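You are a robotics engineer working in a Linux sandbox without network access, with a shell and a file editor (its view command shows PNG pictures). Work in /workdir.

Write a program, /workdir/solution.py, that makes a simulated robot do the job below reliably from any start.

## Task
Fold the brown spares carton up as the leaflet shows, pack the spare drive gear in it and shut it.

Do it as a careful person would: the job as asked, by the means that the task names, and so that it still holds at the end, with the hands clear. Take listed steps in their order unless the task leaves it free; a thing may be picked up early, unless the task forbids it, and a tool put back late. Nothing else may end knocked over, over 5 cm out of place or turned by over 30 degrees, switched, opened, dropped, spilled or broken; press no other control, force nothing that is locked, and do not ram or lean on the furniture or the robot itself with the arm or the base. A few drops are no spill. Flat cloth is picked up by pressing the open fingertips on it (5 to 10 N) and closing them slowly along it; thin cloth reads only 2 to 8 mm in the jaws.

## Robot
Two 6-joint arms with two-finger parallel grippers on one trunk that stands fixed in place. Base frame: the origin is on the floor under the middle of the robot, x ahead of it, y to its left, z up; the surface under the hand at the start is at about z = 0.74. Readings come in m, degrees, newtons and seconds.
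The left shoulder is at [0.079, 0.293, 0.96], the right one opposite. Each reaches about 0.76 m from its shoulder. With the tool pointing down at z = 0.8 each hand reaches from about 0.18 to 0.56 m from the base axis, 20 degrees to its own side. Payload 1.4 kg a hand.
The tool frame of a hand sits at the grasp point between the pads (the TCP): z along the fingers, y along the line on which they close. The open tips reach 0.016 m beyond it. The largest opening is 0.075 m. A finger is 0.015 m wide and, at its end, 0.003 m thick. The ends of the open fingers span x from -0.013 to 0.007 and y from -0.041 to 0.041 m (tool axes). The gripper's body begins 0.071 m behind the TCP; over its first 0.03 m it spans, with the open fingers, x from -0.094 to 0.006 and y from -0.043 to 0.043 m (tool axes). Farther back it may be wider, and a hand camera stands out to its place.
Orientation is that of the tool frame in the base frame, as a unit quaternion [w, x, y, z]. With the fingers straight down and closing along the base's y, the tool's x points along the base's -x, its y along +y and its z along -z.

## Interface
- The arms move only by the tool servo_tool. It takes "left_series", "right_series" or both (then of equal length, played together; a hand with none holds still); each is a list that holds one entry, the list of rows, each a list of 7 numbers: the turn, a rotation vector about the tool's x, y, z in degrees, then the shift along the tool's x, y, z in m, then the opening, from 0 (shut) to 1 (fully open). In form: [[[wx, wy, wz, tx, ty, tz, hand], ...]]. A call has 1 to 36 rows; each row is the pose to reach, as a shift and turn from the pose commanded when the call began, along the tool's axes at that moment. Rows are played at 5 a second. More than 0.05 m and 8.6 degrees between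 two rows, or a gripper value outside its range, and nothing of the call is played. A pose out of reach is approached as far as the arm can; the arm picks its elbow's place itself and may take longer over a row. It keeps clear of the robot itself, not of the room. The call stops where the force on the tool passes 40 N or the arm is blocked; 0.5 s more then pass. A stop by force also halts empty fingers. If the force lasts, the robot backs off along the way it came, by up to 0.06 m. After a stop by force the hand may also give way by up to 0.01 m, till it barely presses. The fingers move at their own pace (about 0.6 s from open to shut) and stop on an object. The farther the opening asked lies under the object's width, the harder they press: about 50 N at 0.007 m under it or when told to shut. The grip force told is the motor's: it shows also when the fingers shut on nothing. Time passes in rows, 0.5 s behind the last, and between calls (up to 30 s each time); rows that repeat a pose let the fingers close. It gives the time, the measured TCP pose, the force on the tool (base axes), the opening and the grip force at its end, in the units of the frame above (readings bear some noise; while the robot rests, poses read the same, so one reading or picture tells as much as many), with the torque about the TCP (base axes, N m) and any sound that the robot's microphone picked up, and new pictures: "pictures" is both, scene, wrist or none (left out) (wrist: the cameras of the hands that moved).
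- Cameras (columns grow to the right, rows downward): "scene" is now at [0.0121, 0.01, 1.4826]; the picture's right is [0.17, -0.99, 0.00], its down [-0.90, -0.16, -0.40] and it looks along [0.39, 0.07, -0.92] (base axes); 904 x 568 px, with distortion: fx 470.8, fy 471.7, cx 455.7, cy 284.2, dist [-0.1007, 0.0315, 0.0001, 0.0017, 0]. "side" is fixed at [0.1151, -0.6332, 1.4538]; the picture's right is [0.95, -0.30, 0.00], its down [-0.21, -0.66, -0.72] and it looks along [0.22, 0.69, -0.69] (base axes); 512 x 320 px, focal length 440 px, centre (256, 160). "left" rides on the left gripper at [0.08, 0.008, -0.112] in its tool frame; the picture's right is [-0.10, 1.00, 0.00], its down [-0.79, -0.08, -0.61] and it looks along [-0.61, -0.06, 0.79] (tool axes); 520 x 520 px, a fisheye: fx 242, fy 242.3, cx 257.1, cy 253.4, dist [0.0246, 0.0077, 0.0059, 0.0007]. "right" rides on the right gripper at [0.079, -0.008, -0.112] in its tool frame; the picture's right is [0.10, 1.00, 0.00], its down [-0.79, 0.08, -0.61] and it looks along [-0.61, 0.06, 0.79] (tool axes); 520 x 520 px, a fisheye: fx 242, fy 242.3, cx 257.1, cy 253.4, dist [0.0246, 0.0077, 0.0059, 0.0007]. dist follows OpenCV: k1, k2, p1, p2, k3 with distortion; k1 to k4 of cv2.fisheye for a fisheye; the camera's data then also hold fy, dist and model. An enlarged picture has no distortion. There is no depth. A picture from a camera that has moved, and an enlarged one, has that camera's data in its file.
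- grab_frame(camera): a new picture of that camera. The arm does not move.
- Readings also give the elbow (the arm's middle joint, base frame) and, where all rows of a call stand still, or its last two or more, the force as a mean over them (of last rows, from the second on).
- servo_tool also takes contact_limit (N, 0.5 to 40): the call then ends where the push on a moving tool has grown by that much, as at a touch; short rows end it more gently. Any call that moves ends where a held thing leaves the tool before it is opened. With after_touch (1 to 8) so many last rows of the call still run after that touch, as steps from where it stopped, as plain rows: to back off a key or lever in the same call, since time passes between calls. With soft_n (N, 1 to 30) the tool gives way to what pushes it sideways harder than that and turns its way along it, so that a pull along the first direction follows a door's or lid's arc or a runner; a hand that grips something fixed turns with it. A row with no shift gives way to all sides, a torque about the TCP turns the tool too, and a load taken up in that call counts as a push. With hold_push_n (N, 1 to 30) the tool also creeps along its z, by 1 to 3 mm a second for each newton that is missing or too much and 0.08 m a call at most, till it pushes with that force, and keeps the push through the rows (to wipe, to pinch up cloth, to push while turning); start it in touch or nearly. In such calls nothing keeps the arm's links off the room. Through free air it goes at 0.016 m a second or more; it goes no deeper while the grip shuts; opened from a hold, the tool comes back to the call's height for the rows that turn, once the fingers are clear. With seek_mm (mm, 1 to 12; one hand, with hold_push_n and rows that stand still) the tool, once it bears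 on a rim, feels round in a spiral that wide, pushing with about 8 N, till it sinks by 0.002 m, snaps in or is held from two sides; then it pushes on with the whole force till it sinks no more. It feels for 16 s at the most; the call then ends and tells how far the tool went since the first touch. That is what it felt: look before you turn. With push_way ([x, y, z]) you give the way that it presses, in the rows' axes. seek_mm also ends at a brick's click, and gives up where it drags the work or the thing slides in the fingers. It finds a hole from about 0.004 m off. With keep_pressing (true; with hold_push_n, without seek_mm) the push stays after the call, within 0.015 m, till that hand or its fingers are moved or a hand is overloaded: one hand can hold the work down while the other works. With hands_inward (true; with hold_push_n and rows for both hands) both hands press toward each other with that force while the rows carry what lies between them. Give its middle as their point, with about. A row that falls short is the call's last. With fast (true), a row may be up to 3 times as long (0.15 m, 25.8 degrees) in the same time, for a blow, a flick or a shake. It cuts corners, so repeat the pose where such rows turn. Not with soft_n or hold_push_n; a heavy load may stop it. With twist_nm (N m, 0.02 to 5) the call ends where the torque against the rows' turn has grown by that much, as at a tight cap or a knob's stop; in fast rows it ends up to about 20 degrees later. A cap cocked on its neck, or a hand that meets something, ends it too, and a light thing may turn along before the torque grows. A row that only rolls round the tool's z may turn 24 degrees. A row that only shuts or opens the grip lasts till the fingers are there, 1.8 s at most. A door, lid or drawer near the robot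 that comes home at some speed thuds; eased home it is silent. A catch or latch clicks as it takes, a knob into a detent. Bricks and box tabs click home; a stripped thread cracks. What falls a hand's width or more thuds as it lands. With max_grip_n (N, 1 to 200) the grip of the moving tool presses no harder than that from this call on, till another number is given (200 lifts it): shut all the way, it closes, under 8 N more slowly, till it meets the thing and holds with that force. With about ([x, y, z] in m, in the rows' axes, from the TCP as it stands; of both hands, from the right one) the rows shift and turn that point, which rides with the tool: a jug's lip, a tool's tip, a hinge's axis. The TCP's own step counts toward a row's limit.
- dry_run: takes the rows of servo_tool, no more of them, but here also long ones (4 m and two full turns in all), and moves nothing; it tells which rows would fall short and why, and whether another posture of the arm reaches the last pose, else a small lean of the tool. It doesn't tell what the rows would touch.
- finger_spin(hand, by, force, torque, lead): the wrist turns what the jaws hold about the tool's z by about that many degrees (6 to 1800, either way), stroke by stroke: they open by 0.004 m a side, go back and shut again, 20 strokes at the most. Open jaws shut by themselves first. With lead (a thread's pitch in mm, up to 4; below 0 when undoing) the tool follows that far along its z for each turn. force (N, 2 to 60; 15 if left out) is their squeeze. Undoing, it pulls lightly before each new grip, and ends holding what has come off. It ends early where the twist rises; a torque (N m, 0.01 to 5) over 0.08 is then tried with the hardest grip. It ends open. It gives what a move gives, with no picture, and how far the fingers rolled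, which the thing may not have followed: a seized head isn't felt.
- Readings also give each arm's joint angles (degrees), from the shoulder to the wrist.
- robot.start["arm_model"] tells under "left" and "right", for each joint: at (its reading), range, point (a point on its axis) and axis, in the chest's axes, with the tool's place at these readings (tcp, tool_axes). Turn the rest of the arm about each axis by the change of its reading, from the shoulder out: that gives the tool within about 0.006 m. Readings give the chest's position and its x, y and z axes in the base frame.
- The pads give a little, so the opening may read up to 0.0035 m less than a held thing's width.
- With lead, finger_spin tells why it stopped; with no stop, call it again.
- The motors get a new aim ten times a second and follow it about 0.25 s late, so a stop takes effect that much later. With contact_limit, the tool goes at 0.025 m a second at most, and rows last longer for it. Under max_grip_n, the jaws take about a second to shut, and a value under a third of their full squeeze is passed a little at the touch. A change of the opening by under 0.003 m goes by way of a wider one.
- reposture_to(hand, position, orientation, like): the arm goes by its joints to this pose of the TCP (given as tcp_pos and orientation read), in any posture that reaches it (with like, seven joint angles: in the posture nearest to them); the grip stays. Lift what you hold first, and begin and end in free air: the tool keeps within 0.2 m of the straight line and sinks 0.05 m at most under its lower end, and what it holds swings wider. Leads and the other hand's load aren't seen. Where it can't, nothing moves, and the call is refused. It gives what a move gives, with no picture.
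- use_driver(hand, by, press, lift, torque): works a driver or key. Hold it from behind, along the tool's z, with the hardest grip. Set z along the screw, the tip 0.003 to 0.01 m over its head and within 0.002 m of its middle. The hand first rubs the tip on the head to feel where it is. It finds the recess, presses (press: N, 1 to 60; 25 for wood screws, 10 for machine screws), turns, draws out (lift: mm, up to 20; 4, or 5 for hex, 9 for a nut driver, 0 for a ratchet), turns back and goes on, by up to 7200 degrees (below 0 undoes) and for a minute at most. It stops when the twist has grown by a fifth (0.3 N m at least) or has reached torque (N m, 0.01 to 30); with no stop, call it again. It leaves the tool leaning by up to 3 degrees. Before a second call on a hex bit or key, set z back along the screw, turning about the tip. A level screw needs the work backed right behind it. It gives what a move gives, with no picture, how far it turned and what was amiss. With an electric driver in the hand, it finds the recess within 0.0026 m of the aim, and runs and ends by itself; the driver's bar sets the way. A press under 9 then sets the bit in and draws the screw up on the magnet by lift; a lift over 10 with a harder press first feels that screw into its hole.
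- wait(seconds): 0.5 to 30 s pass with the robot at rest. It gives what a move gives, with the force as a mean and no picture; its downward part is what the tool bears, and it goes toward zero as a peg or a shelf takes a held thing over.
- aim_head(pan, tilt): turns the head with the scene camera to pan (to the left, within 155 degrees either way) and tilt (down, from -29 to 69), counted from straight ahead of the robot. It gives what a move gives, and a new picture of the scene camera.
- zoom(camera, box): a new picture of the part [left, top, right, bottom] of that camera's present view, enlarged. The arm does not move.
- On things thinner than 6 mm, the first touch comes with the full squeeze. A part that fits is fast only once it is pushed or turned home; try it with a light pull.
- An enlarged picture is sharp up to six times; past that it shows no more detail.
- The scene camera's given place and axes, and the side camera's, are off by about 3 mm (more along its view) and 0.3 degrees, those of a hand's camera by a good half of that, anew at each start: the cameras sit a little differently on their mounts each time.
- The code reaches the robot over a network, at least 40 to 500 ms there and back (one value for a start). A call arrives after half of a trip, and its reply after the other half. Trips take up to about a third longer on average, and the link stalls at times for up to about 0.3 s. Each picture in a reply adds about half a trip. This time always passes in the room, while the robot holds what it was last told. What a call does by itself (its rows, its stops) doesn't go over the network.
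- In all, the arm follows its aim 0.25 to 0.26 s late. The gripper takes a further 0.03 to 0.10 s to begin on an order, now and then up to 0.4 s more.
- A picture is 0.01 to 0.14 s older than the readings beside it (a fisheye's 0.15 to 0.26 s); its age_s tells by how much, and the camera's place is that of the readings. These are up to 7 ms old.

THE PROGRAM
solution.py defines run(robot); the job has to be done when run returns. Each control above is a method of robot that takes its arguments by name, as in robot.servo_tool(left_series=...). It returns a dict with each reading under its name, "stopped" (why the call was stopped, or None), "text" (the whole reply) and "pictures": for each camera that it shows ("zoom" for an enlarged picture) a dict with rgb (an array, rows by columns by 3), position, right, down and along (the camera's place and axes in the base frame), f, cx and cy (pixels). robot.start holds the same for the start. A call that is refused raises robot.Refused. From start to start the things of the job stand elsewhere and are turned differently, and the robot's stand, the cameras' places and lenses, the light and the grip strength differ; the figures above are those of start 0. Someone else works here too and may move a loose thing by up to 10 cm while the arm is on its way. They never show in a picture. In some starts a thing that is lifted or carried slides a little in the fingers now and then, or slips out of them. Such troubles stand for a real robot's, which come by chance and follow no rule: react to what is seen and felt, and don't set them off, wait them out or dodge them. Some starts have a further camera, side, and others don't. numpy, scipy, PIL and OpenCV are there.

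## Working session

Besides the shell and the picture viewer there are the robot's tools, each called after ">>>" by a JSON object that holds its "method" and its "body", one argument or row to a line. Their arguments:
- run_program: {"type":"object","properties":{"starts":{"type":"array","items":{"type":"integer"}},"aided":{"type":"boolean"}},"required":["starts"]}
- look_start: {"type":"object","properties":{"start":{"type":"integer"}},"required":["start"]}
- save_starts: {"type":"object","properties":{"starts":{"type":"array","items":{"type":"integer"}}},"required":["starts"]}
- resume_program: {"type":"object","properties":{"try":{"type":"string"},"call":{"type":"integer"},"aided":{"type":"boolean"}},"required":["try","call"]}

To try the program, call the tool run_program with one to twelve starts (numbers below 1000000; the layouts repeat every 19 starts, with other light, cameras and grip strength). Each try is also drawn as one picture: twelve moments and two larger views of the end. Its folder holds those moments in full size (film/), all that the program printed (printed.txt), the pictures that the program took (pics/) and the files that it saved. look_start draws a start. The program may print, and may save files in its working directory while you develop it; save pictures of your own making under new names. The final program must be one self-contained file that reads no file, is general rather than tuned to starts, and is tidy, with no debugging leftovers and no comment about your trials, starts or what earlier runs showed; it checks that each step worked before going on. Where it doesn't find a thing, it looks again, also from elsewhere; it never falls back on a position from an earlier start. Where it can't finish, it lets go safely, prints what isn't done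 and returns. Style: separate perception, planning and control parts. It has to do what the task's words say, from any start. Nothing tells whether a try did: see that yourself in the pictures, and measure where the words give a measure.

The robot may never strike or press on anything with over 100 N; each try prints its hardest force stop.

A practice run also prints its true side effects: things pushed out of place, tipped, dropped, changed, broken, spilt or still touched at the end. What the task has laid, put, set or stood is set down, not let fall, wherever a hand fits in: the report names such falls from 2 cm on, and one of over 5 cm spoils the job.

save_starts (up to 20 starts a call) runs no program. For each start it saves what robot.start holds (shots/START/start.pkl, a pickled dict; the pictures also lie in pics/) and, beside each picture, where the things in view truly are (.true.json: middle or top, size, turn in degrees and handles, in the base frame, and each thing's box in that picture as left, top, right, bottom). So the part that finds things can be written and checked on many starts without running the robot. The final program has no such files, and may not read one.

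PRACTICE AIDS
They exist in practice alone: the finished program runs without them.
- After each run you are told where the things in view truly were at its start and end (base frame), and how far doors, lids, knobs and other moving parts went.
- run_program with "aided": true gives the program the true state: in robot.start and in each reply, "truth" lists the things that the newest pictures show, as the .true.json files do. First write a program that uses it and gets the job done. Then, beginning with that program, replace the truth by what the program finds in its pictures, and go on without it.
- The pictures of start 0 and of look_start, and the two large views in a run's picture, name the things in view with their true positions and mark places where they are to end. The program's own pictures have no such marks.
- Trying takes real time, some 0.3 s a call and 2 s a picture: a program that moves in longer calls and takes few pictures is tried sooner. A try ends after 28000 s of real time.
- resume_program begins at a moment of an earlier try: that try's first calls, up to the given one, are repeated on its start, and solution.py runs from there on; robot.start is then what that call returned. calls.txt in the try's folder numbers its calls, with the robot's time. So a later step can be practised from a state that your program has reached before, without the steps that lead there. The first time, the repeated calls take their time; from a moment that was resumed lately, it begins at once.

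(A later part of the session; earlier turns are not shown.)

```bash
cd /workdir && sed -n 1,300p src/e_job.py
```

```text
# =================================================================== the job

class Bench:
    """The rig with what is known of the carton, and the ways to see, place and hold it."""

    def __init__(self, robot):
        self.rig = Rig(robot)
        self.carton = Carton((340, 0, 180))
        self.sightings, self.places = [], []
        self.holding_tray = False

    @property
    def site(self):
        return Site(self.carton)

    @property
    def front(self):
        """The arm at the front wall's end of the carton."""
        return self.rig.left if self.site.near > 0 else self.rig.right

    @property
    def back(self):
        """The arm at the lid's end of the carton."""
        return self.rig.right if self.site.near > 0 else self.rig.left

    def fold(self, name):
        return self.carton.folds[self.site.named(name)]

    def find(self, yaws):
        self.carton = self.rig.seek(lambda view: find_carton(self.carton, view, yaws), 'the carton')

    def observe(self, loose=()):
        """Look at the carton with the free hands out of the way; the loose creases may have turned."""
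        self.rig.park([self.back] if self.holding_tray else None)
        loose = [self.site.named(name) for name in loose]

        def tracked():
            view = self.rig.look_closely(carried(self.carton.pose, Y * 40), 560)
            dump(self, view, loose)
            return track_carton(self.carton, view, loose)

        carton, share = tracked()
        if share < .55 or np.abs(carton.place - self.carton.place).max() > 20:
            self.find(self.carton.place[2] + np.arange(-60, 61, 3))
            carton, share = max((carton, share), tracked(), key=lambda result: result[1])
        if share < .3:
            raise Trouble('the carton cannot be made out')
        self.carton = carton
        say('seen', self.carton.place, round(share, 2), seen_folds(self, loose))

    def has_moved(self):
        found = find_carton(self.carton, self.rig.look(), self.carton.place[2] + np.arange(-30, 31, 3))
        say('moved?', found and found.place - self.carton.place)
        return found is not None and np.abs(found.place - self.carton.place).max() > 9

    def sight(self, observer, view, reading, reach):
        """Where this picture shows its camera to be, for the calibration."""
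        fit = fit_carton(self.carton.copy(), [view], (0, 0, 0), reach=reach)
        if sum(fit.found.values()) < 60:
            return []
        spread = np.linalg.inv(fit.information[3:, 3:] + np.diag(view.doubt ** -2)) + np.diag(observer.SCATTER ** 2)
        camera = np.linalg.inv(self.carton.pose) @ view.pose
        weight = np.linalg.cholesky(np.linalg.inv(spread)).T
        return [Sighting(observer, reading, camera, weight, len(self.places))]

    def calibrate(self, postures):
        """Look at the flat blank from these postures and learn the arms' errors from it."""
        rig = self.rig
        seen = self.sight(rig.head, rig.scene_view(rig.scene, (6, .6)), camera_pose(rig.scene), 5)
        for aims in postures:
            rig.swing(aims, settle=1, pictures='wrist')
            for arm in aims:
                rig.check_mount(arm)
                seen += self.sight(arm, rig.hand_view(arm, (12, 5)), arm.joints, 12 if self.sightings else 30)
        rig.park()
        if self.has_moved() or not all(any(one.observer is arm for one in seen) for arm in rig.arms):
            raise Trouble('the hands have not seen the blank lie still')
        self.sightings += seen
        self.places = calibrate([*rig.arms, rig.head], self.sightings, self.places + [self.carton.place])
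        self.carton.place = self.places[-1].copy()
        for arm in rig.arms:
            arm.aim = Aim(arm.true_pose(arm.commanded), arm.aim.width)
        say('calibrated', len(seen), self.carton.place)

    def slide(self, goal):
        """Press the fingertips of both hands lightly on the blank and drag it."""
        rig = self.rig
        places, plan = drag_plan(self.carton.place, goal, (self.front, self.back))

        def touches(i, press=0.0, height=0.0, pull=False):
            aims = {}
            for arm, (spot, stances) in plan.items():
                way = np.subtract(*(carried(Site(Carton(places[j])).pose, (*spot, 0)) for j in (-1, 0)))[:2]
                aim = drag_aim(places[i], spot, stances[i], press, pull * way / max(np.linalg.norm(way), 8))
                aims[arm] = raised(aim, height) if height else aim
            return aims

        def follow(*steps):
            rig.move({arm: [aims[arm] for aims in steps] for arm in plan}, stride=14)

        rig.swing(touches(0, 0, 85))
        follow(touches(0, 0, 25))
        require(not self.has_moved(), 'the blank has been moved')
        rig.feel_for(touches(0))
        follow(touches(0, 6), *[touches(i, 6, 0, True) for i in range(len(places))], touches(-1, 5))
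        follow(touches(-1), touches(-1, 0, 30), touches(-1, 0, 85))
        self.carton.place += .88 * (places[-1] - places[0])

    def hold(self, arm, spot, axes, force, width=0, height=CARD):
        """Press the fingertips on the carton."""
        def pressing(share):
            return self.site.aim((*spot, height + SINK * share * force[2]), axes, width, None,
                                 np.multiply(force, (share > .9, share > .9, share)), 2 if share else 1)

        self.rig.swing({arm: drawn_back(pressing(0), 85)})
        self.rig.move({arm: [raised(pressing(0), 6), pressing(0), pressing(.6), pressing(1)]}, settle=1)

    def take_tray(self):
        if not self.holding_tray:
            rig, arm = self.rig, self.front
            rig.swing({arm: wall_grip(self.site, 45, 90)})
            rig.move({arm: [wall_grip(self.site, 45), wall_grip(self.site, 0)]}, settle=4, max_grip_n=35)
            say('tray', tipinfo(self.site, arm))
            if not 5 < arm.width < 14:
                raise Trouble('the front wall is not between the fingers')
            rig.move({arm: [wall_grip(self.site, 0, 28)]})
            self.holding_tray = True

    def shift_tray(self, ahead, aside, turn):
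        """Carry the tray to a place, aside towards the front hand and turned as seen in the site."""
        self.take_tray()
        self.rig.park([self.back])
        before = self.site
        goal = Carton((ahead, aside * before.near, 90 + (90 + turn) * before.near), self.carton.folds)
        after = Site(goal)
        self.rig.move({self.front: [wall_grip(before, 0, 31.5), wall_grip(after, 0, 31.5), wall_grip(after, 0, 28)]},
                      stride=12, twist=4)
        self.carton = goal
        self.observe(LID_CREASES)

    def release_tray(self):
        if self.holding_tray:
            self.holding_tray = False
            held = self.front.aim
            self.rig.move({self.front: [raised(held, 1, 30)._replace(rows=4), raised(held, 62, 30)]})

    def let_go(self):
        self.holding_tray = False
        self.rig.let_go()

    def attempt(self, action):
        """Act; after a mishap the hands let go."""
        try:
            action()
        except Trouble as trouble:
            say('TROUBLE', trouble, where(trouble))
            self.let_go()

    def repeat(self, action, is_done, loose=(), tries=3):
        """Act and look until a step is done."""
        for _ in range(tries):
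            if is_done():
                return True
            self.attempt(action)
            self.observe(loose)
        return is_done()


class Job(Bench):
    """The steps of the leaflet, the packing and the shutting."""

    def __init__(self, robot):
        super().__init__(robot)
        self.is_locked = self.packed = False

    def steps(self):
        return [('finding the blank', self.survey),
                ('laying the blank ready', self.arrange),
                ('raising the far side', lambda: self.raise_side(-1, 300)),
                ('raising the near side', lambda: self.raise_side(1, 361)),
                ('folding the front ears in', lambda: self.fold_ears(-1)),
                ('folding the back ears in', lambda: self.fold_ears(1)),
                ('raising the front wall', self.front_wall),
                ('rolling the inner wall over and locking it', self.lock_front_wall),
                ('raising the back wall', self.back_wall),
                ('folding the wings in', self.wings),
                ('folding the flap in', self.flap),
                ('packing the gear', self.pack),
                ('shutting the lid', self.shut)]

    # ------------------------------------------------------ the flat blank

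    def survey(self):
        self.rig.park()
        self.rig.turn_head(0)
        self.find(range(0, 360, 3))
        require(self.repeat(lambda: self.calibrate(first_postures(self.carton, self.rig.arms)),
                            lambda: len(self.places) > 0), 'the hands cannot see the blank')

    def bring_to(self, ahead, slack=7):
        """Slide the carton until it lies squarely in front of the robot, so far ahead."""
        goal = np.array([ahead, 0, 90 + 90 * self.site.near])

        def is_there(share=1.0):
            miss = self.carton.place - goal
            return np.all(np.abs((*miss[:2], wrapped(miss[2]))) < share * np.array([slack, slack + 15, 2 + slack / 3]))

        def slide():
            self.clear_gear()
            self.slide(goal)

        require(self.repeat(slide, is_there, tries=7) or is_there(2), 'the carton does not slide into place')

    def arrange(self):
        self.clear_gear()
        self.bring_to(300)

        def calibrate():
            self.rig.look()
            self.calibrate(work_postures(self.site, self.front, self.back))

        require(self.repeat(calibrate, lambda: len(self.places) > 1), 'the hands cannot see the blank')

    # ------------------------------------------------------------- creases

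    def let_set(self, name, angle):
        """Keep a crease bent while the card sets, and note how far it will spring back."""
        self.rig.wait(7)
        self.carton.folds[self.site.named(name)] = rest = .63 * angle - 5
        return rest

    def pinch(self, name, arm, hinge, length, camera, behind):
        rig, rest = self.rig, self.fold(name)
        pinch = Pinch(self.site, hinge, length * cos_sin(rest)[0], behind, camera)
        rig.swing({arm: raised(pinch.touching(), 85)})
        rig.feel_for({arm: pinch.touching()})
        rig.move({arm: [pinch.pressing()]})
        rig.move({arm: pinch.shut(pinch.span, [pinch.LEVEL])}, max_grip_n=13 if rest < 5 else 10, settle=4)
        say('shut', round(arm.width, 1), round(pinch.span, 1), arm.felt)
        rig.move({arm: pinch.shut(arm.width, np.linspace(3, 31, 5))}, settle=20)
        say('tilted', round(arm.width, 1), arm.felt)
        rig.move({arm: pinch.release(31, arm.width)})
        self.carton.folds[self.site.named(name)] = max(rest, 0) / 2 + 14

    def break_crease(self, name, arm, hinge, length, camera, behind=5, ahead=None):
        """Pinch a panel up from the table until it stays raised enough to get a finger under it."""
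        def pinch():
            if ahead:
                self.bring_to(ahead, slack=20)
            self.pinch(name, arm, hinge, length, camera, behind)

        self.repeat(pinch, lambda: self.fold(name) > 16.5, [name], tries=9)
        require(self.fold(name) > 12, 'a panel does not come up from the table')

    def turn_panel(self, arm, clamp, top, away=60):
        """Take a panel by its edge, bend it to top, let it set and bring it back to where it rests."""
        rig, start = self.rig, self.fold(clamp.name)
        rig.swing({arm: clamp.at(start, 50, away)})
        self.clamp(arm, clamp.at(start, 50))
        rig.move({arm: clamp.turn(start, top)})
        say('turned', tipinfo(self.site, arm))
        rest = self.let_set(clamp.name, top)
        rig.move({arm: clamp.turn(top, rest) + [clamp.at(rest, 30)._replace(rows=3), clamp.at(rest, 30, away)]})

    def clamp(self, arm, aim, grip=18):
        self.rig.move({arm: [aim, aim._replace(width=0)]}, settle=4, max_grip_n=grip)
        say('clamped', tipinfo(self.site, arm))
        require(1 < arm.width < 5, 'a panel is not where the fingers shut')

    # ------------------------------------------------------ sides and ears

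    def scoop_side(self, s):
        rig, worker, holder, rest = self.rig, self.front, self.back, self.fold(('side', s))
        scoop = Scoop(self.site, Hinge((s * 76.5, -33, CARD / 2), s * X), 55, 175, attitude(-90, (3 * s, -12)))
        rig.swing({worker: raised(scoop.ready(rest), 85)})
        if s < 0:
            self.hold(holder, (30, 48), attitude(-60, (5, 25)), (-4, 0, -25))
        else:
            self.hold(holder, (-10, 48), attitude(0, (10, 28)), (4, 0, -25))
        rig.move({worker: [scoop.ready(rest)]})
        rig.move({worker: scoop.bend(rest, 155)})
        say('bent', tipinfo(self.site, worker))
        self.let_set(('side', s), 142)
        rig.move({worker: scoop.release(155)})
        rig.withdraw(holder)

    def raise_side(self, s, ahead):
        side = ('side', s)

        def raise_it():
            self.break_crease(side, self.front, Hinge((s * 76.5, 10, CARD / 2), s * X), 55, -90, ahead=ahead)
            self.bring_to(ahead, slack=25)
            self.scoop_side(s)

        self.bring_to(ahead)
        self.repeat(raise_it, lambda: self.fold(side) > 79, [side, ('front ear', s), ('back ear', s)])
        require(self.fold(side) > 72, 'the side does not stay up')
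```

```bash
cd /workdir && sed -n 300,561p src/e_job.py; cat src/z_harness.py src/zz_exp.py
```

```text
    def fold_ears(self, end):
        worker, holder = (self.front, self.back) if end < 0 else (self.back, self.front)
        ears = {s: ('front ear' if end < 0 else 'back ear', s) for s in (-1, 1)}

        def fold_them():
            self.bring_to(340, slack=12)
            self.hold(holder, (0, 185 if end < 0 else -152), attitude(end * 60, (-14.3, -end * 23.8)), (0, 0, -22), 60)
            for s, ear in ears.items():
                if s > 0 and self.fold(ear) < 20:
                    self.turn_panel(worker, ear_clamp(self.site, s, end, True), 55)
                if self.fold(ear) < 76:
                    self.turn_panel(worker, ear_clamp(self.site, s, end, s < 0), 146)
            self.rig.withdraw(holder)

        def least():
            return min(map(self.fold, ears.values()))

        self.repeat(fold_them, lambda: least() >= 76, [('side', -1), ('side', 1), *ears.values()], tries=4)
        require(least() > 60, 'an ear does not stay in')

    # ---------------------------------------------------------- front wall

    def hold_floor(self):
        self.hold(self.back, (15, 20), attitude(40, (3, 35)), (0, 0, -24))

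    def lift_front_wall(self):
        rig, worker = self.rig, self.front
        if self.fold('front wall') < 8:
            self.break_crease('inner wall', worker, Hinge((10, -123.4, CARD / 2), -Y), 52, 0, 1)
        push, folds = Push(self.site, -1), {name: self.fold(name) for name in FRONT_CREASES}
        path = push.lift('front wall', 'inner wall', folds, 3.5, {'inner wall': 12})
        rig.swing({worker: raised(path[0], 70)})
        self.hold_floor()
        rig.move({worker: path[:1]})
        rig.move({worker: path[1:]})
        say('lifted', tipinfo(self.site, worker))
        self.let_set('front wall', 88)
        rig.move({worker: push.ease_off('front wall', 'inner wall', folds)})
        rig.withdraw(self.back)

    def front_wall(self):
        self.repeat(self.lift_front_wall, lambda: self.fold('front wall') > 35, FRONT_CREASES)
        require(self.fold('front wall') > 25, 'the front wall does not come up')

    def roll_over(self):
        """Roll the inner wall over the ears and squeeze it until its tabs click into their slots."""
        rig, worker, clicks = self.rig, self.front, self.rig.clicks
        roll = Roll(self.site, self.carton.folds)
        path = roll.stand()
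        rig.swing({worker: raised(path[0], 70)})
        self.hold_floor()
        rig.move({worker: path[:2]}, max_grip_n=45)
        rig.move({worker: path[2:]})
        say('stood', tipinfo(self.site, worker))
        rig.work(worker, roll.turn_top() + roll.wipe())
        rig.work(worker, [wall_grip(self.site, 0, 22)._replace(rows=6)])
        say('pinched', tipinfo(self.site, worker), rig.clicks - clicks)
        require(5 < worker.width < 14, 'the inner wall has not come down')
        rig.withdraw(self.back)
        rig.park([self.back])
        if rig.clicks < clicks + 2:
            self.press_tabs(clicks + 2)
        self.is_locked = rig.clicks > clicks
        self.carton.folds.update(LOCKED if self.is_locked else zip(FRONT_CREASES, (52, 40, 62)))
        rig.move({worker: [wall_grip(self.site, 24, 22)._replace(rows=3), wall_grip(self.site, 24, 90)]})

    def press_tabs(self, clicks):
        """One hand keeps the inner wall down and leans aside, the other presses on the wall's top."""
        rig, worker, presser = self.rig, self.front, self.back
        rig.move({worker: [wall_grip(self.site, 0, 22)]}, max_grip_n=5)
        rig.move({worker: [wall_grip(self.site, 0, 18, 32)]}, settle=1)
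        wall = self.site.local(worker.pose[:3, 3])[1]
        for inward, force in ((1, 26), (-2, 30), (3, 30), (0, 33)):
            self.hold(presser, (-52, wall + inward), attitude(45, (-15, 27)), (0, -1, -force), height=58.1)
            say('pressed', tipinfo(self.site, presser), rig.clicks)
            rig.withdraw(presser, 50)
            if rig.clicks >= clicks:
                break
        rig.park([presser])
        rig.move({worker: [wall_grip(self.site, 0, 22)]})

    def seat_front_wall(self):
        """Press the flat fingertips across the front wall's top, so that it lies level."""
        self.hold(self.front, (0, -55.5), attitude(-90), (0, 0, -28), height=58.5)
        self.rig.wait(5)
        say('seating', tipinfo(self.site, self.front))
        self.rig.withdraw(self.front, 50)

    def lock_front_wall(self):
        for _ in range(5):
            self.attempt(self.roll_over)
            self.observe(() if self.is_locked else FRONT_CREASES)
            if self.is_locked:
                break
        require(self.is_locked, 'the tabs do not click home')
        self.attempt(self.seat_front_wall)
        self.observe()

    # ------------------------------------------------- back wall and lid

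    def lift_back_wall(self):
        rig, worker = self.rig, self.back
        if self.fold('back wall') < 8:
            self.release_tray()
            self.break_crease('flap', worker, Hinge((10, 229.6, CARD / 2), Y), 45.7, 0)
        push, folds = Push(self.site, 1), {name: self.fold(name) for name in LID_CREASES[:3]}
        path = push.lift('back wall', 'flap', folds, 1.8, {'flap': 5, 'lid': 9})
        path.append(push.under('flap', {'back wall': 90, 'lid': 17, 'flap': folds['flap'] + 7}, 14, 35, 2))
        rig.swing({worker: raised(path[0], 80)})
        self.take_tray()
        rig.move({worker: path[:1]})
        rig.move({worker: path[1:]})
        say('lifted', tipinfo(self.site, worker))
        self.let_set('back wall', 82)
        rig.move({worker: push.ease_off('back wall', 'flap', {**folds, 'lid': 3})})

    def back_wall(self):
        self.repeat(self.lift_back_wall, lambda: self.fold('back wall') > 35, LID_CREASES[:3])
        require(self.fold('back wall') > 25, 'the back wall does not come up')

    def fold_wing(self, s):
        """The far wing goes over in one grip; for the near one the hand has to turn round half way."""
        outward = s > 0 and self.fold(('wing', s)) < 40
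        self.shift_tray(*((345, 70, -15) if s < 0 else (360, 70, 22) if outward else (380, 70, 0)))
        slope = {name: self.fold(name) for name in LID_CREASES[:2]}
        self.turn_panel(self.back, wing_clamp(self.site, s, slope, outward), 100 if outward else 152, 75)

    def wings(self):
        for s in (-1, 1):
            self.repeat(lambda: self.fold_wing(s), lambda: self.fold(('wing', s)) > 83, LID_CREASES, tries=4)
            require(self.fold(('wing', s)) > 76, 'a wing does not stay in')

    def fold_flap(self):
        self.shift_tray(318, 50, 27)
        rig, arm = self.rig, self.back
        wall, lid, start = map(self.fold, LID_CREASES[:3])
        low, top = 22 - lid, 112

        def at(slope, angle, width=0, out=0):
            return flap_clamp(self.site, {'back wall': slope, 'lid': lid}).at(angle, width, out)

        rig.swing({arm: at(wall, start, 50, 60)})
        self.clamp(arm, at(wall, start, 50), 25)
        rig.move({arm: [at(*angles) for angles in np.linspace((wall, start), (low, top), 14)]})
        rest = self.let_set('flap', top)
        rig.move({arm: [at(*angles) for angles in np.linspace((low, top), (wall, rest), 7)]
                  + [at(wall, rest, 30)._replace(rows=3), at(wall, rest, 30, 50)]})

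    def flap(self):
        self.repeat(self.fold_flap, lambda: self.fold('flap') > 55, LID_CREASES)
        require(self.fold('flap') > 45, 'the flap does not stay in')

        def set_down():
            self.shift_tray(340, 20 * (self.site.near > 0), 0)
            self.release_tray()

        def is_square():
            return not self.holding_tray and abs(wrapped(2 * self.carton.place[2])) < 16

        self.repeat(set_down, is_square, LID_CREASES)

    # ---------------------------------------------------------------- gear

    def find_gear(self):
        self.rig.park()
        return self.rig.seek(lambda view: search_gear(view, (150, 690), (-480, 480)), 'the gear')

    def move_gear(self, spot, goal, floor):
        """Take the gear by its hub and set it down at the goal, so high over the table."""
        rig = self.rig
        arm = rig.left if spot[1] > -60 else rig.right
        for _ in range(4):
            bearing, lean, _ = gear_plan(arm, self.carton, spot, goal)
            rig.swing({arm: gear_aim(spot, 90, bearing, lean, 55)})
            rig.move({arm: [gear_aim(spot, 50, bearing, lean, 55)]}, settle=2, pictures='wrist')
            seen = search_gear(rig.hand_view(arm), *np.add.outer(spot, (-130, 130)), step=1)
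            say('gear near', spot, seen, round(bearing), lean, gear_truth())
            require(seen is not None, 'the gear is not under the hand')
            moved, spot = np.linalg.norm(seen - spot), seen
            if moved < 15:
                break
            rig.move({arm: [raised(arm.aim, 40)]})
        bearing, lean, path = gear_plan(arm, self.carton, spot, goal)
        rig.move({arm: [gear_aim(spot, height, bearing, lean, 48) for height in (35, 0)]}, settle=1, stride=15)
        rig.move({arm: [gear_aim(spot, 0, bearing, lean, 0)]}, settle=4, max_grip_n=60)
        say('gripped', arm.width, arm.felt, gear_truth())
        require(abs(arm.width - HUB) < 5, 'the gear is not between the fingers')
        try:
            rig.move({arm: path + [gear_aim(goal, floor + height, 180, lean, 0) for height in (6, -1)]},
                     settle=2, stride=20)
        except Trouble:
            if abs(arm.width - HUB) < 5:
                rig.lower(arm)
            raise
        say('carried', arm.width, arm.felt, gear_truth())
        require(abs(arm.width - HUB) < 5, 'the gear has left the fingers')
        rig.move({arm: [gear_aim(goal, floor - 1, 180, lean, 46)._replace(rows=4), gear_aim(goal, 90, 180, lean, 46)]})
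        say('set', gear_truth())

    def clear_gear(self):
        """Set the gear aside if it stands in the way of the folding."""
        def set_aside():
            self.move_gear(self.find_gear(), free_spot(self.rig.scene_view(self.rig.scene)), 0)

        require(self.repeat(set_aside, lambda: not is_in_the_way(self.find_gear()), tries=5),
                'the gear cannot be set aside')

    def is_gear_inside(self):
        middle = self.carton.place[:2]
        view = self.rig.look_closely(np.r_[middle, TABLE], 400)
        spot = search_gear(view, *np.add.outer(middle, (-75, 75)), CARD)
        return spot is not None and np.all(np.abs(self.site.local(np.r_[spot, 0])[:2]) < (40, 25))

    def pack(self):
        def put_in():
            self.packed = False
            self.move_gear(self.find_gear(), carried(self.carton.pose, Y * 3)[:2], CARD)
            self.packed = True

        self.repeat(put_in, lambda: self.packed and self.is_gear_inside(), LID_CREASES, tries=5)
        require(self.is_gear_inside(), 'the gear is not in the carton')

    # ------------------------------------------------------------ shutting

    def close_lid(self):
        rig, front, back = self.rig, self.front, self.back
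        closing = Closing(self.site, self.carton.folds)
        path = closing.wall_up()
        rig.swing({back: raised(path[0], 80)})
        self.hold(front, (10, -58), attitude(0, (0, -45)), (0, 1, -14), height=58.1)
        rig.move({back: path[:2]})
        say('under', tipinfo(self.site, back))
        rig.move({back: path[2:]})
        say('wall up', tipinfo(self.site, back))
        rig.move({back: closing.wings_in()})
        say('wings in', tipinfo(self.site, back))
        require(back.felt[2] < 15, 'the wings do not go in')
        off = raised(front.aim, 3)
        rig.move({front: [off._replace(rows=2), drawn_back(off, 40)] + closing.to_flap()})
        rig.move(dict(zip((front, back), closing.tuck())))
        say('tucked', tipinfo(self.site, back), tipinfo(self.site, front))
        require(back.felt[2] < 18, 'the flap does not go in')
        rig.move({front: [drawn_back(raised(front.aim, 2), 50)], back: closing.home()})
        say('home', tipinfo(self.site, back))
        rig.wait(8)
        rig.withdraw(back, 50)
        say('back off')
        self.carton.folds.update(SHUT)

    def shut(self):
        def is_shut():
            return all(self.fold(name) > 78 for name in LID_CREASES[:2])

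        require(self.repeat(self.close_lid, is_shut, LID_CREASES[:2]), 'the lid does not stay shut')
        self.attempt(self.seat_front_wall)
        self.observe(LID_CREASES[:2])
        require(is_shut(), 'the lid does not stay shut')


LOCKED = {'front wall': 90, 'wall top': 85, 'inner wall': 95, **{(kind, s): 89 for kind in ('side', 'front ear') for s in (1, -1)}}
SHUT = {'back wall': 89, 'lid': 88, 'flap': 88}
# ---- development harness (not part of the final program)
import pickle, glob, os, time, traceback
np.set_printoptions(precision=1, suppress=True, linewidth=200)
LOGF=[]
def out(*a,**k):
    if not LOGF: LOGF.append(open('trace.txt','w'))
    print(*a,file=LOGF[0],flush=True)
SHORT={'left front ear':'LFE','right front ear':'RFE','left back ear':'LBE','right back ear':'RBE','left side':'LS','right side':'RS','front wall':'FW','wall top':'WT','inner wall':'IW','back wall':'BW','lid':'LID','lid flap':'FL','left lid wing':'LW','right lid wing':'RW'}
KEY={'LFE':('front ear',-1),'RFE':('front ear',1),'LBE':('back ear',-1),'RBE':('back ear',1),'LS':('side',-1),'RS':('side',1),'FW':'front wall','WT':'wall top','IW':'inner wall','BW':'back wall','LID':'lid','FL':'flap','LW':('wing',-1),'RW':('wing',1)}
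class Spy:
    def __init__(s,robot,calls=0): s.r=robot; s.calls=calls; s.start=robot.start; s.Refused=robot.Refused; s.T={}; s.take(robot.start); s.record=[]
    def take(s,r):
        if 'clock' in r: s.last=r
        for t in r.get('truth',[]) or []: s.T[t['name']]=t
    def __getattr__(s,k):
        def call(**kw):
            r=getattr(s.r,k)(**kw); s.calls+=1
            if k!='dry_run':
                s.take(r)
                extra=[l for l in r['text'].split('\n') if not l.startswith(('stops so','left_','right_','clock','chest','head pan','truth')) and 'joints allow' not in l and l.strip() and 'picture' not in l]
                if extra and k=='servo_tool' or r.get('stopped'): out('  NOTE',s.calls,r.get('stopped'),[e[:160] for e in extra])
            return r
        return call
    def folds(s): return {v:s.T['brown spares carton '+k]['now'] for k,v in SHORT.items() if 'brown spares carton '+k in s.T}
    def truth(s):
        c=s.T.get('brown spares carton')
        return (f"{np.array(c['centre'])*1e3} {c['yaw']} t{c['tilt']} " if c else '')+' '.join(f'{k}={v:.0f}' for k,v in s.folds().items() if abs(v)>.5)
SPY=None; JOB=[None]
SAID={}
def say(*a):
    c=SPY.T.get('brown spares carton'); now={k:round(v) for k,v in SPY.folds().items()}
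    if c: now['@']=tuple(int(round(v*1e3)) for v in c['centre'])+(round(c['yaw'])%360,c['tilt'])
    full=a[0].startswith(('CHECK','FAIL'))
    if a[0].startswith('FAIL'): print(SPY.calls,*a[:2])
    out(f"[{SPY.calls}]",*a,'|',*[f'{k}={v}' for k,v in now.items() if (v if full else SAID.get(k,0)!=v)],flush=True); SAID.update(now)
INV={v:k for k,v in KEY.items()}
def seen_folds(job,loose): return ' '.join(f'{INV[k]}~{job.carton.folds[k]:.0f}' for k in loose)
def where(e): return [f'{f.name}:{f.lineno}' for f in traceback.extract_tb(e.__traceback__)][1:]
def gear_truth():
    g=SPY.T.get('spare drive gear'); return g and f"gear {np.array(g['centre'])*1e3} t{g['tilt']}"
def tipinfo(site,arm): return f"tip {site.local(lowest_tip(arm.pose,arm.width))} off {site.pose[:3,:3].T@(arm.pose[:3,3]-arm.aim.pose[:3,3])} F {site.pose[:3,:3].T@arm.felt} w {arm.width:.1f}"
def dump(job,view,loose=()):
    with open(f'view{SPY.calls:03d}.pkl','wb') as f: pickle.dump((view.picture,view.pose,view.pivot,job.carton.place,job.carton.folds,SPY.folds(),SPY.T,list(loose)),f)
_vinit=View.__init__
def vinit(s,picture,*a,**k): _vinit(s,picture,*a,**k); s.picture=picture
View.__init__=vinit
class Pk(pickle.Pickler):
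    def persistent_id(s,o): return 'robot' if isinstance(o,Spy) else None
    def reducer_override(s,o):
        if isinstance(o,type) and globals().get(o.__name__) is o and o.__module__==Arm.__module__: return eval,(f'__import__("builtins").DEVG["{o.__name__}"]',)
        return NotImplemented
class Up(pickle.Unpickler):
    def persistent_load(s,k): return SPY
import builtins; builtins.DEVG=globals()
def mark(r): return f"{r['clock']:.1f}_{r['left_tcp_pos'][0]:.3f}_{r['right_tcp_pos'][1]:.3f}"
def checkpoint(job,index,name):
    SPY.wait(seconds=.5); r=SPY.last
    with open(f'/workdir/state/{mark(r)}.pkl','wb') as f: Pk(f).dump((job,index,SPY.calls,SPY.T,np.r_[r['clock'],r['left_tcp_pos'],r['right_tcp_pos']]))
    say('CHECKPOINT after',name,'call',SPY.calls,'t',r['clock'])
LOG=[]
_play=Rig.play
def play(self,rows,aims,**kw):
    try: _play(self,rows,aims,**kw)
    finally:
        for a in self.arms: LOG.append((a.name,a in rows,a.commanded,a.joints,np.degrees(0)+a.chain(a.joints)[1],a.felt,np.array(self.reading[a.name+'_ft_torque'])))
Rig.play=play
def run(robot):
    global SPY
    SPY=Spy(robot); first=0
    if robot.start['clock']>1:
        r=robot.start; key=np.r_[r['clock'],r['left_tcp_pos'],r['right_tcp_pos']]
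        fs=sorted(glob.glob('/workdir/state/*.pkl'),key=lambda f:(round(np.abs((np.array(os.path.basename(f)[:-4].split('_'),float)-key[[0,1,5]])*[.002,1,1]).sum(),4),-os.path.getmtime(f)))
        job,first,SPY.calls,T,k=Up(open(fs[0],'rb')).load(); SPY.T={**T,**SPY.T}; print('resumed',fs[0],(k-key)*1e3)
    else: job=Job(SPY)
    JOB[0]=job; job.__dict__.setdefault('is_locked',False)
    if job.packed and first==11: first=12
    try:
        for i,(name,step) in list(enumerate(job.steps()))[first:LAST]:
            step(); checkpoint(job,i+1,name)
    except Exception as e: say('FAILED',repr(e),[f'{f.name}:{f.lineno}' for f in traceback.extract_tb(e.__traceback__)])
    pickle.dump(LOG,open('log.pkl','wb')); print('end',SPY.calls,SPY.last['clock'])
LAST=99
```

```bash
cd /workdir && cat src/b_perception.py
```

```text
# ================================================================ perception

def sampled(image, pixels):
    pixels = np.asarray(pixels, 'f')
    return cv2.remap(image, pixels[..., 0], pixels[..., 1], cv2.INTER_LINEAR)


def camera_pose(picture):
    axes = np.array([picture['right'], picture['down'], picture['along']]).T
    return pose_of(Rotation.from_matrix(axes).as_matrix(), np.multiply(picture['position'], 1e3))


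class View:
    """A picture with its lens, the camera's pose and the point that pose is corrected about."""

    def __init__(self, picture, pose, pivot, doubt):
        self.pose, self.pivot, self.doubt = pose, pivot, np.repeat(doubt, 3).astype(float)
        self.focal = np.array([picture['f'], picture.get('fy', picture['f'])])
        self.middle = np.array([picture['cx'], picture['cy']]) - .5
        self.lens = picture.get('dist')
        rgb = picture['rgb'].astype('f') + 4
        self.red = np.ascontiguousarray(rgb[..., 0])
        soft = cv2.GaussianBlur(rgb, (0, 0), .6)
        self.light = np.ascontiguousarray(soft[..., 0])
        self.warmth = np.log(soft[..., 0] / soft[..., 2])
        warm = (self.warmth > .25) & (self.light > 70)
        card_warmth = np.median(self.warmth[warm]) if warm.sum() > 500 else .45
        self.card_light = np.median(self.light[warm]) if warm.sum() > 500 else 170.0
        self.warmth += .45 - card_warmth
        self.card = ((self.warmth > .2) & (self.light > .25 * self.card_light)).astype('f')
        shade = np.log(self.light)
        self.rough = cv2.GaussianBlur(np.abs(shade - cv2.GaussianBlur(shade, (0, 0), 2.5)), (0, 0), 1.5)
        self.table = ((self.warmth < -.04) & (self.light > .32 * self.card_light)).astype('f')

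    def project(self, points):
        local = (points - self.pose[:3, 3]) @ self.pose[:3, :3]
        across, ahead, k = local[..., :2], local[..., 2:], self.lens
        if k is not None and len(k) == 4:
            radius = np.linalg.norm(across, axis=-1, keepdims=True) + 1e-9
            angle = np.arctan2(radius, ahead)
            flat = across / radius * angle * np.polyval([*k[::-1], 1], angle ** 2)
        else:
            flat = across / np.maximum(ahead, 1)
            if k is not None:
                square = np.minimum((flat ** 2).sum(-1, keepdims=True), 3)
                skew = np.array([k[3], k[2]])
                flat = flat * (np.polyval([k[4], k[1], k[0], 1], square)
                               + 2 * (flat @ skew)[..., None]) + square * skew
        return flat * self.focal + self.middle

    def correct(self, step):
        self.pose = turn_about(self.pivot, step[3:], step[:3]) @ self.pose
        self.pivot = self.pivot + step[:3]


def first_hits(poses, eye, targets, skip):
    """How far along the way from the eye to each target (1 is there) card is first met."""
    nearest = np.full(len(targets), np.inf)
    for name, pose in poses.items():
        back = np.linalg.inv(pose)
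        start, end = carried(back, eye), carried(back, targets)
        for face in (0, CARD):
            share = (face - start[2]) / (end[:, 2] - start[2] + 1e-9)
            hit = within(PANELS[name].outline, start + (end - start) * share[:, None])
            nearest = np.where(hit & (share > 0) & ~skip[name], np.minimum(nearest, share), nearest)
    return nearest


Edges = namedtuple('Edges', 'owner points pixels normals slope band on_card')


def visible_edges(carton, view, names=tuple(PANELS)):
    """The carton's cut edges that this view should show, and how each appears in it."""
    poses, eye = carton.panel_poses(), view.pose[:3, 3]
    owner, points, outward, depth = [], [], [], []
    for name in names:
        pose, (edge, normals) = poses[name], CUT_EDGES[name]
        facing = unit(eye - carried(pose, edge)) @ pose[:3, 2]
        front = facing[:, None] > 0
        keep = np.abs(facing) > .12
        owner += [list(PANELS).index(name)] * keep.sum()
        points.append(carried(pose, edge + front * Z * CARD)[keep])
        outward.append(normals[keep] @ pose[:3, :3].T)
        depth.append((np.where(front, -CARD, CARD) * pose[:3, 2])[keep])
    owner = np.array(owner, int)
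    points, outward, depth = (np.concatenate(part) for part in (points, outward, depth))
    pixels = view.project(points)
    along = view.project(points + np.cross(outward, depth) / CARD) - pixels
    normals = unit(along[:, ::-1] * (1, -1) + 1e-9)
    slope = np.stack([((view.project(points + axis) - pixels) * normals).sum(1)
                      for axis in (X, Y, Z)], 1)
    sign = np.sign((slope * outward).sum(1))[:, None]
    normals, slope = normals * sign, slope * sign
    band = np.maximum((slope * depth).sum(1), 0)
    own = {name: owner == i for i, name in enumerate(PANELS)}
    beside = points + depth * (band[:, None] > 0) + 4 * slope / (slope ** 2).sum(1)[:, None]
    distance = np.linalg.norm(points - eye, axis=1)
    behind = (first_hits(poses, eye, beside, own) - 1) * distance
    keep = (first_hits(poses, eye, points - outward, own) > 1 - 1 / distance) & (behind > 8)
    keep &= np.isinf(behind) | (band > 1)
    keep &= ((pixels > 8) & (pixels < np.array(view.red.shape[::-1]) - 8)).all(1)
    return Edges(*(part[keep] for part in
                   (owner, points, pixels, normals, slope, band, np.isfinite(behind))))


def edge_strength(view, edges, offsets):
    """How much each edge, moved outward by these pixels, looks like card ending there."""
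    def at(image, extra):
        moved = (offsets + np.reshape(extra, (-1, 1)))[..., None]
        return sampled(image, edges.pixels[:, None] + edges.normals[:, None] * moved)

    inside = (at(view.card, -1.5) + at(view.card, -3)) / 2
    beyond = np.where(edges.on_card[:, None], at(view.card, edges.band + 3),
                      (at(view.table, edges.band + 2.5) + at(view.table, edges.band + 4)) / 2)
    drop = (at(view.red, -1) - at(view.red, 1)) / (at(view.light, -2.5) + 20)
    return np.where(np.minimum(inside, beyond) > .7, drop, 0)


def edge_offsets(view, edges, reach):
    """How many pixels outward each edge truly lies, and whether it was found."""
    offsets = np.arange(-reach, reach + .1, .5)
    strength = edge_strength(view, edges, offsets)
    best = (strength * np.exp(-.35 * (offsets / reach) ** 2)).argmax(1)
    row, inner = np.arange(len(best)), np.clip(best, 1, len(offsets) - 2)
    before, peak, after = (strength[row, inner + i] for i in (-1, 0, 1))
    fine = np.clip((before - after) / np.minimum(before - 2 * peak + after, -1e-6), -1, 1) / 4
    return offsets[inner] + fine * (before * after > 0), (peak > .08) & (best == inner)


Fit = namedtuple('Fit', 'found expected information')


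def fit_carton(carton, views, place_doubt, fold_doubts=None, reach=12):
    """Move the carton, the named creases and the cameras, within their doubts, onto the edges seen."""
    fold_doubts = fold_doubts or {}
    first_view = 3 + len(fold_doubts)
    doubt = np.r_[place_doubt, list(fold_doubts.values()), np.ravel([v.doubt for v in views])] + 1e-4
    moved = np.zeros(len(doubt))
    moves_with = {name: np.array([name in lineage(other) for other in PANELS]) for name in fold_doubts}
    for reach in [reach] + [r for r in (30, 20, 12, 8, 5) if r <= reach] + [3, 3]:
        poses, rows, errors, seen = carton.panel_poses(), [], [], []
        for i, view in enumerate(views):
            edges = visible_edges(carton, view)
            if len(edges.owner) == 0:
                continue
            offsets, found = edge_offsets(view, edges, reach)

            def by_turn(point):
                return np.radians(np.cross(edges.points - point, edges.slope))

            block = np.zeros((len(offsets), len(doubt)))
            block[:, :2], block[:, 2] = edges.slope[:, :2], by_turn(carton.pose[:3, 3])[:, 2]
            for j, name in enumerate(fold_doubts):
                point, axis = carton.crease(name)
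                block[:, 3 + j] = (by_turn(carried(poses[name], point)) @ (poses[name][:3, :3] @ axis)
                                   * moves_with[name][edges.owner])
            block[:, first_view + 6 * i:][:, :6] = -np.c_[edges.slope, by_turn(view.pivot)]
            rows.append(block[found])
            errors.append(offsets[found])
            seen.append(np.c_[edges.owner, found])
        if not rows:
            return Fit(dict.fromkeys(PANELS, 0), dict.fromkeys(PANELS, 0), np.diag(0 * doubt))
        rows, errors, seen = np.concatenate(rows), np.concatenate(errors), np.concatenate(seen)
        step = np.zeros(len(doubt))
        for scale in [reach] + [reach / 4] * 5:
            weight = 1 / (1 + ((errors - rows @ step) / scale) ** 2) / max(1, reach / 5) ** 2
            information = (rows.T * weight) @ rows
            step = np.linalg.solve(information + np.diag(doubt ** -2),
                                   (rows.T * weight) @ errors - moved / doubt ** 2)
        moved += step
        carton.place += step[:3]
        for j, name in enumerate(fold_doubts):
            carton.folds[name] += step[3 + j]
        for i, view in enumerate(views):
            view.correct(step[first_view + 6 * i:][:6])
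    matched = seen[seen[:, 1] > 0, 0][np.abs(errors - rows @ step) < 1.5]
    return Fit({name: int((matched == i).sum()) for i, name in enumerate(PANELS)},
               {name: int((seen[:, 0] == i).sum()) for i, name in enumerate(PANELS)}, information)


def table_grid(step, height=0.0, x=(100, 760), y=(-660, 560)):
    xs, ys = np.meshgrid(np.arange(*x, step), np.arange(*y, step))
    return np.stack([xs, ys, 0 * xs + TABLE + height], -1)


def silhouette(carton, to_pixels, shape):
    mask = np.zeros(shape, 'f')
    for name, pose in carton.panel_poses().items():
        corners = np.concatenate([np.insert(PANELS[name].outline, 2, face, 1) for face in (0, CARD)])
        hull = cv2.convexHull(np.round(to_pixels(carried(pose, corners))).astype(np.int32))
        cv2.fillConvexPoly(mask, hull, 1)
    return mask


def search_place(carton, view, yaws, step=4.0):
    """Put the carton, folded as it is, where it best covers the card seen; the share that it covers."""
    grid = table_grid(step, CARD)
    pixels, eye, half = view.project(grid), view.pose[:3, 3], int(310 / step)
    card, table = (np.pad(sampled(mask, pixels), half) for mask in (view.card, view.table))

    def shadow(points):
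        fall = (points - eye) * (TABLE + CARD - eye[2]) / (points[:, 2:] - eye[2])
        return ((eye + fall)[:, :2] - carton.place[:2]) / step + half

    best = (-np.inf, None, 0)
    for yaw in yaws:
        shape = silhouette(Carton((*carton.place[:2], yaw), carton.folds), shadow, (2 * half + 1,) * 2)
        rim = cv2.dilate(shape, np.ones((9, 9))) - shape
        score = cv2.matchTemplate(card - table, shape - rim, cv2.TM_CCORR)
        row, column = np.unravel_index(score.argmax(), score.shape)
        if score[row, column] > best[0]:
            covered = (card[row:, column:][:len(shape), :len(shape)] * shape).sum() / shape.sum()
            best = (score[row, column], (*grid[row, column, :2], yaw), covered)
    carton.place = np.array(best[1])
    return best[2]


def find_carton(carton, view, yaws):
    """The carton, folded as it is, wherever this view shows it; None if it does not."""
    found = carton.copy()
    if search_place(found, view, yaws) < .35:
        return None
    fit_carton(found, [view], (20, 20, 5), reach=8)
    return found


def misfit(carton, view):
    """The area (mm2) over which the carton covers bare table, or card near it lies uncovered."""
    card, table = view.card[::2, ::2], view.table[::2, ::2]
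    shape = silhouette(carton, lambda points: view.project(points) / 2, card.shape)
    scale = 2 * np.linalg.norm(carton.pose[:3, 3] - view.pose[:3, 3]) / view.focal[0]
    return (shape * table + (1 - shape) * card).sum() * scale ** 2


def flutes(carton, view, names):
    """For points on the cut edges that face the camera, how clearly (-1 to 1) corrugation shows there."""
    poses, eye, marks = carton.panel_poses(), view.pose[:3, 3], [np.zeros(0)]
    for name in names:
        points, normals = CUT_EDGES[name]
        points = carried(poses[name], points + Z * CARD / 2)
        points = points[(unit(eye - points) * (normals @ poses[name][:3, :3].T)).sum(1) > .8]
        own = {other: np.full(len(points), other == name) for other in PANELS}
        points = points[first_hits(poses, eye, points, own) > .995]
        if len(points):
            marks.append(np.clip(sampled(view.rough, view.project(points)[None])[0] / .05 - 1, -1, 1))
    return np.concatenate(marks)


def evidence(carton, view, names=tuple(PANELS), reach=2):
    """How well the picture bears these panels out, and the share of their edges that it shows."""
    edges = visible_edges(carton, view, names)
    found = np.zeros(0, bool)
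    if len(edges.owner):
        found = edge_strength(view, edges, np.arange(-reach, reach + .1)).max(1) > .08
    return (found.sum() - (~found).sum() / 2 + 1.5 * flutes(carton, view, names).sum() - misfit(carton, view) / 60,
            found.sum() / max(len(found), 1))


def search_fold(carton, view, name):
    """Set a crease to the angle at which the panels on it show best."""
    names = [other for other in PANELS if name in lineage(other)]
    angles, scores = np.arange(-20 if name == 'flap' else -10, 101, 4.0), []
    for angle in angles:
        carton.folds[name] = angle
        scores.append(evidence(carton, view, names, 5)[0])
    carton.folds[name] = angles[np.argmax(scores)]


def track_carton(carton, view, loose):
    """The carton as this view shows it, and the share of its edges that is found.

    The loose creases are sought both near where they are expected and over all their angles.
    """
    def fitted(guess):
        fit_carton(guess, [view], (8, 8, 3), dict.fromkeys(loose, 10), reach=20)
        return *evidence(guess, view), guess

    score, share, best = fitted(carton.copy())
    for guess in (best.copy(), Carton(best.place, carton.folds)):
        before = dict(guess.folds)
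        for name in loose:
            search_fold(guess, view, name)
        if all(abs(guess.folds[name] - before[name]) < 7 for name in loose):
            break
        searched = fitted(guess)
        if searched[0] > score + 3:
            score, share, best = searched
    return best, share


FINGERTIPS = np.array([(5.4, -39.2, 15.5), (5.4, 39.2, 15.5)])


def camera_shift(view, green):
    """How far a hand's camera sits from its drawn place, by where it sees the open fingertips.

    The view has the camera's drawn pose in the tool's axes; green is the brightest
    that each pixel has been, so that only the fingers are dark in it.
    """
    fine = np.arange(-10, 10, .25)
    pixels = view.project(FINGERTIPS)
    for pixel in pixels:
        patch = sampled(green, pixel + np.stack(np.meshgrid(fine, fine), -1))
        finger, ground = np.percentile(patch[-8:], 15), np.median(patch[:16])
        dark = patch < (finger + ground) / 2
        top = np.argmax(dark.sum(1) >= 6)
        if ground < 1.3 * finger or not 8 < top < 68:
            return np.zeros(3)
        pixel += fine[np.nonzero(dark[top:top + 8])[1]].mean(), fine[top]
    return least_squares(lambda shift: (view.project(FINGERTIPS - shift) - pixels).ravel(), np.zeros(3)).x




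def ring_mean(image, inner, outer):
    span = np.arange(-np.ceil(outer), np.ceil(outer) + 1)
    radius = np.hypot(*np.meshgrid(span, span))
    kernel = np.clip(outer + .5 - radius, 0, 1) * np.clip(radius - inner + .5 + (inner == 0), 0, 1)
    return cv2.filter2D(image, -1, (kernel / kernel.sum()).astype('f'))


def search_gear(view, x, y, floor=0.0, step=1.5):
    """Where in these bounds the gear stands: a dark bore in a light hub, on a disc with a dark rim."""
    def shade(points):
        return np.log(sampled(view.light, view.project(points)) + 8)

    grid = table_grid(step, floor + GEAR_HEIGHT, x, y)
    top = shade(grid)
    contrast = ring_mean(top, 9 / step, 12.5 / step) - ring_mean(top, 0, 6.5 / step)
    peaks = (contrast == cv2.dilate(contrast, np.ones((9, 9)))) & (contrast > .35)
    if not peaks.any():
        return None
    middles = grid[peaks]
    around = np.c_[np.transpose(cos_sin(np.arange(0, 360, 7.5))), np.zeros(48)]

    def sectors(radii, depth=0):
        rings = [shade(middles[:, None] + around * radius - Z * depth) for radius in radii]
        return np.mean(rings, 0).reshape(-1, 12, 4).mean(2)

    bore, hub = sectors((0, 2, 4)).mean(1), sectors((10, 11.5))
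    disc, rim = sectors((20, 22.5), 25), sectors((28, 30), 29)
    score = np.minimum(np.minimum(hub.min(1), np.percentile(disc, 20, 1)) - bore - .2,
                       2 * np.percentile(disc - rim, 30, 1))
    return middles[score.argmax(), :2] if score.max() > .15 else None
```

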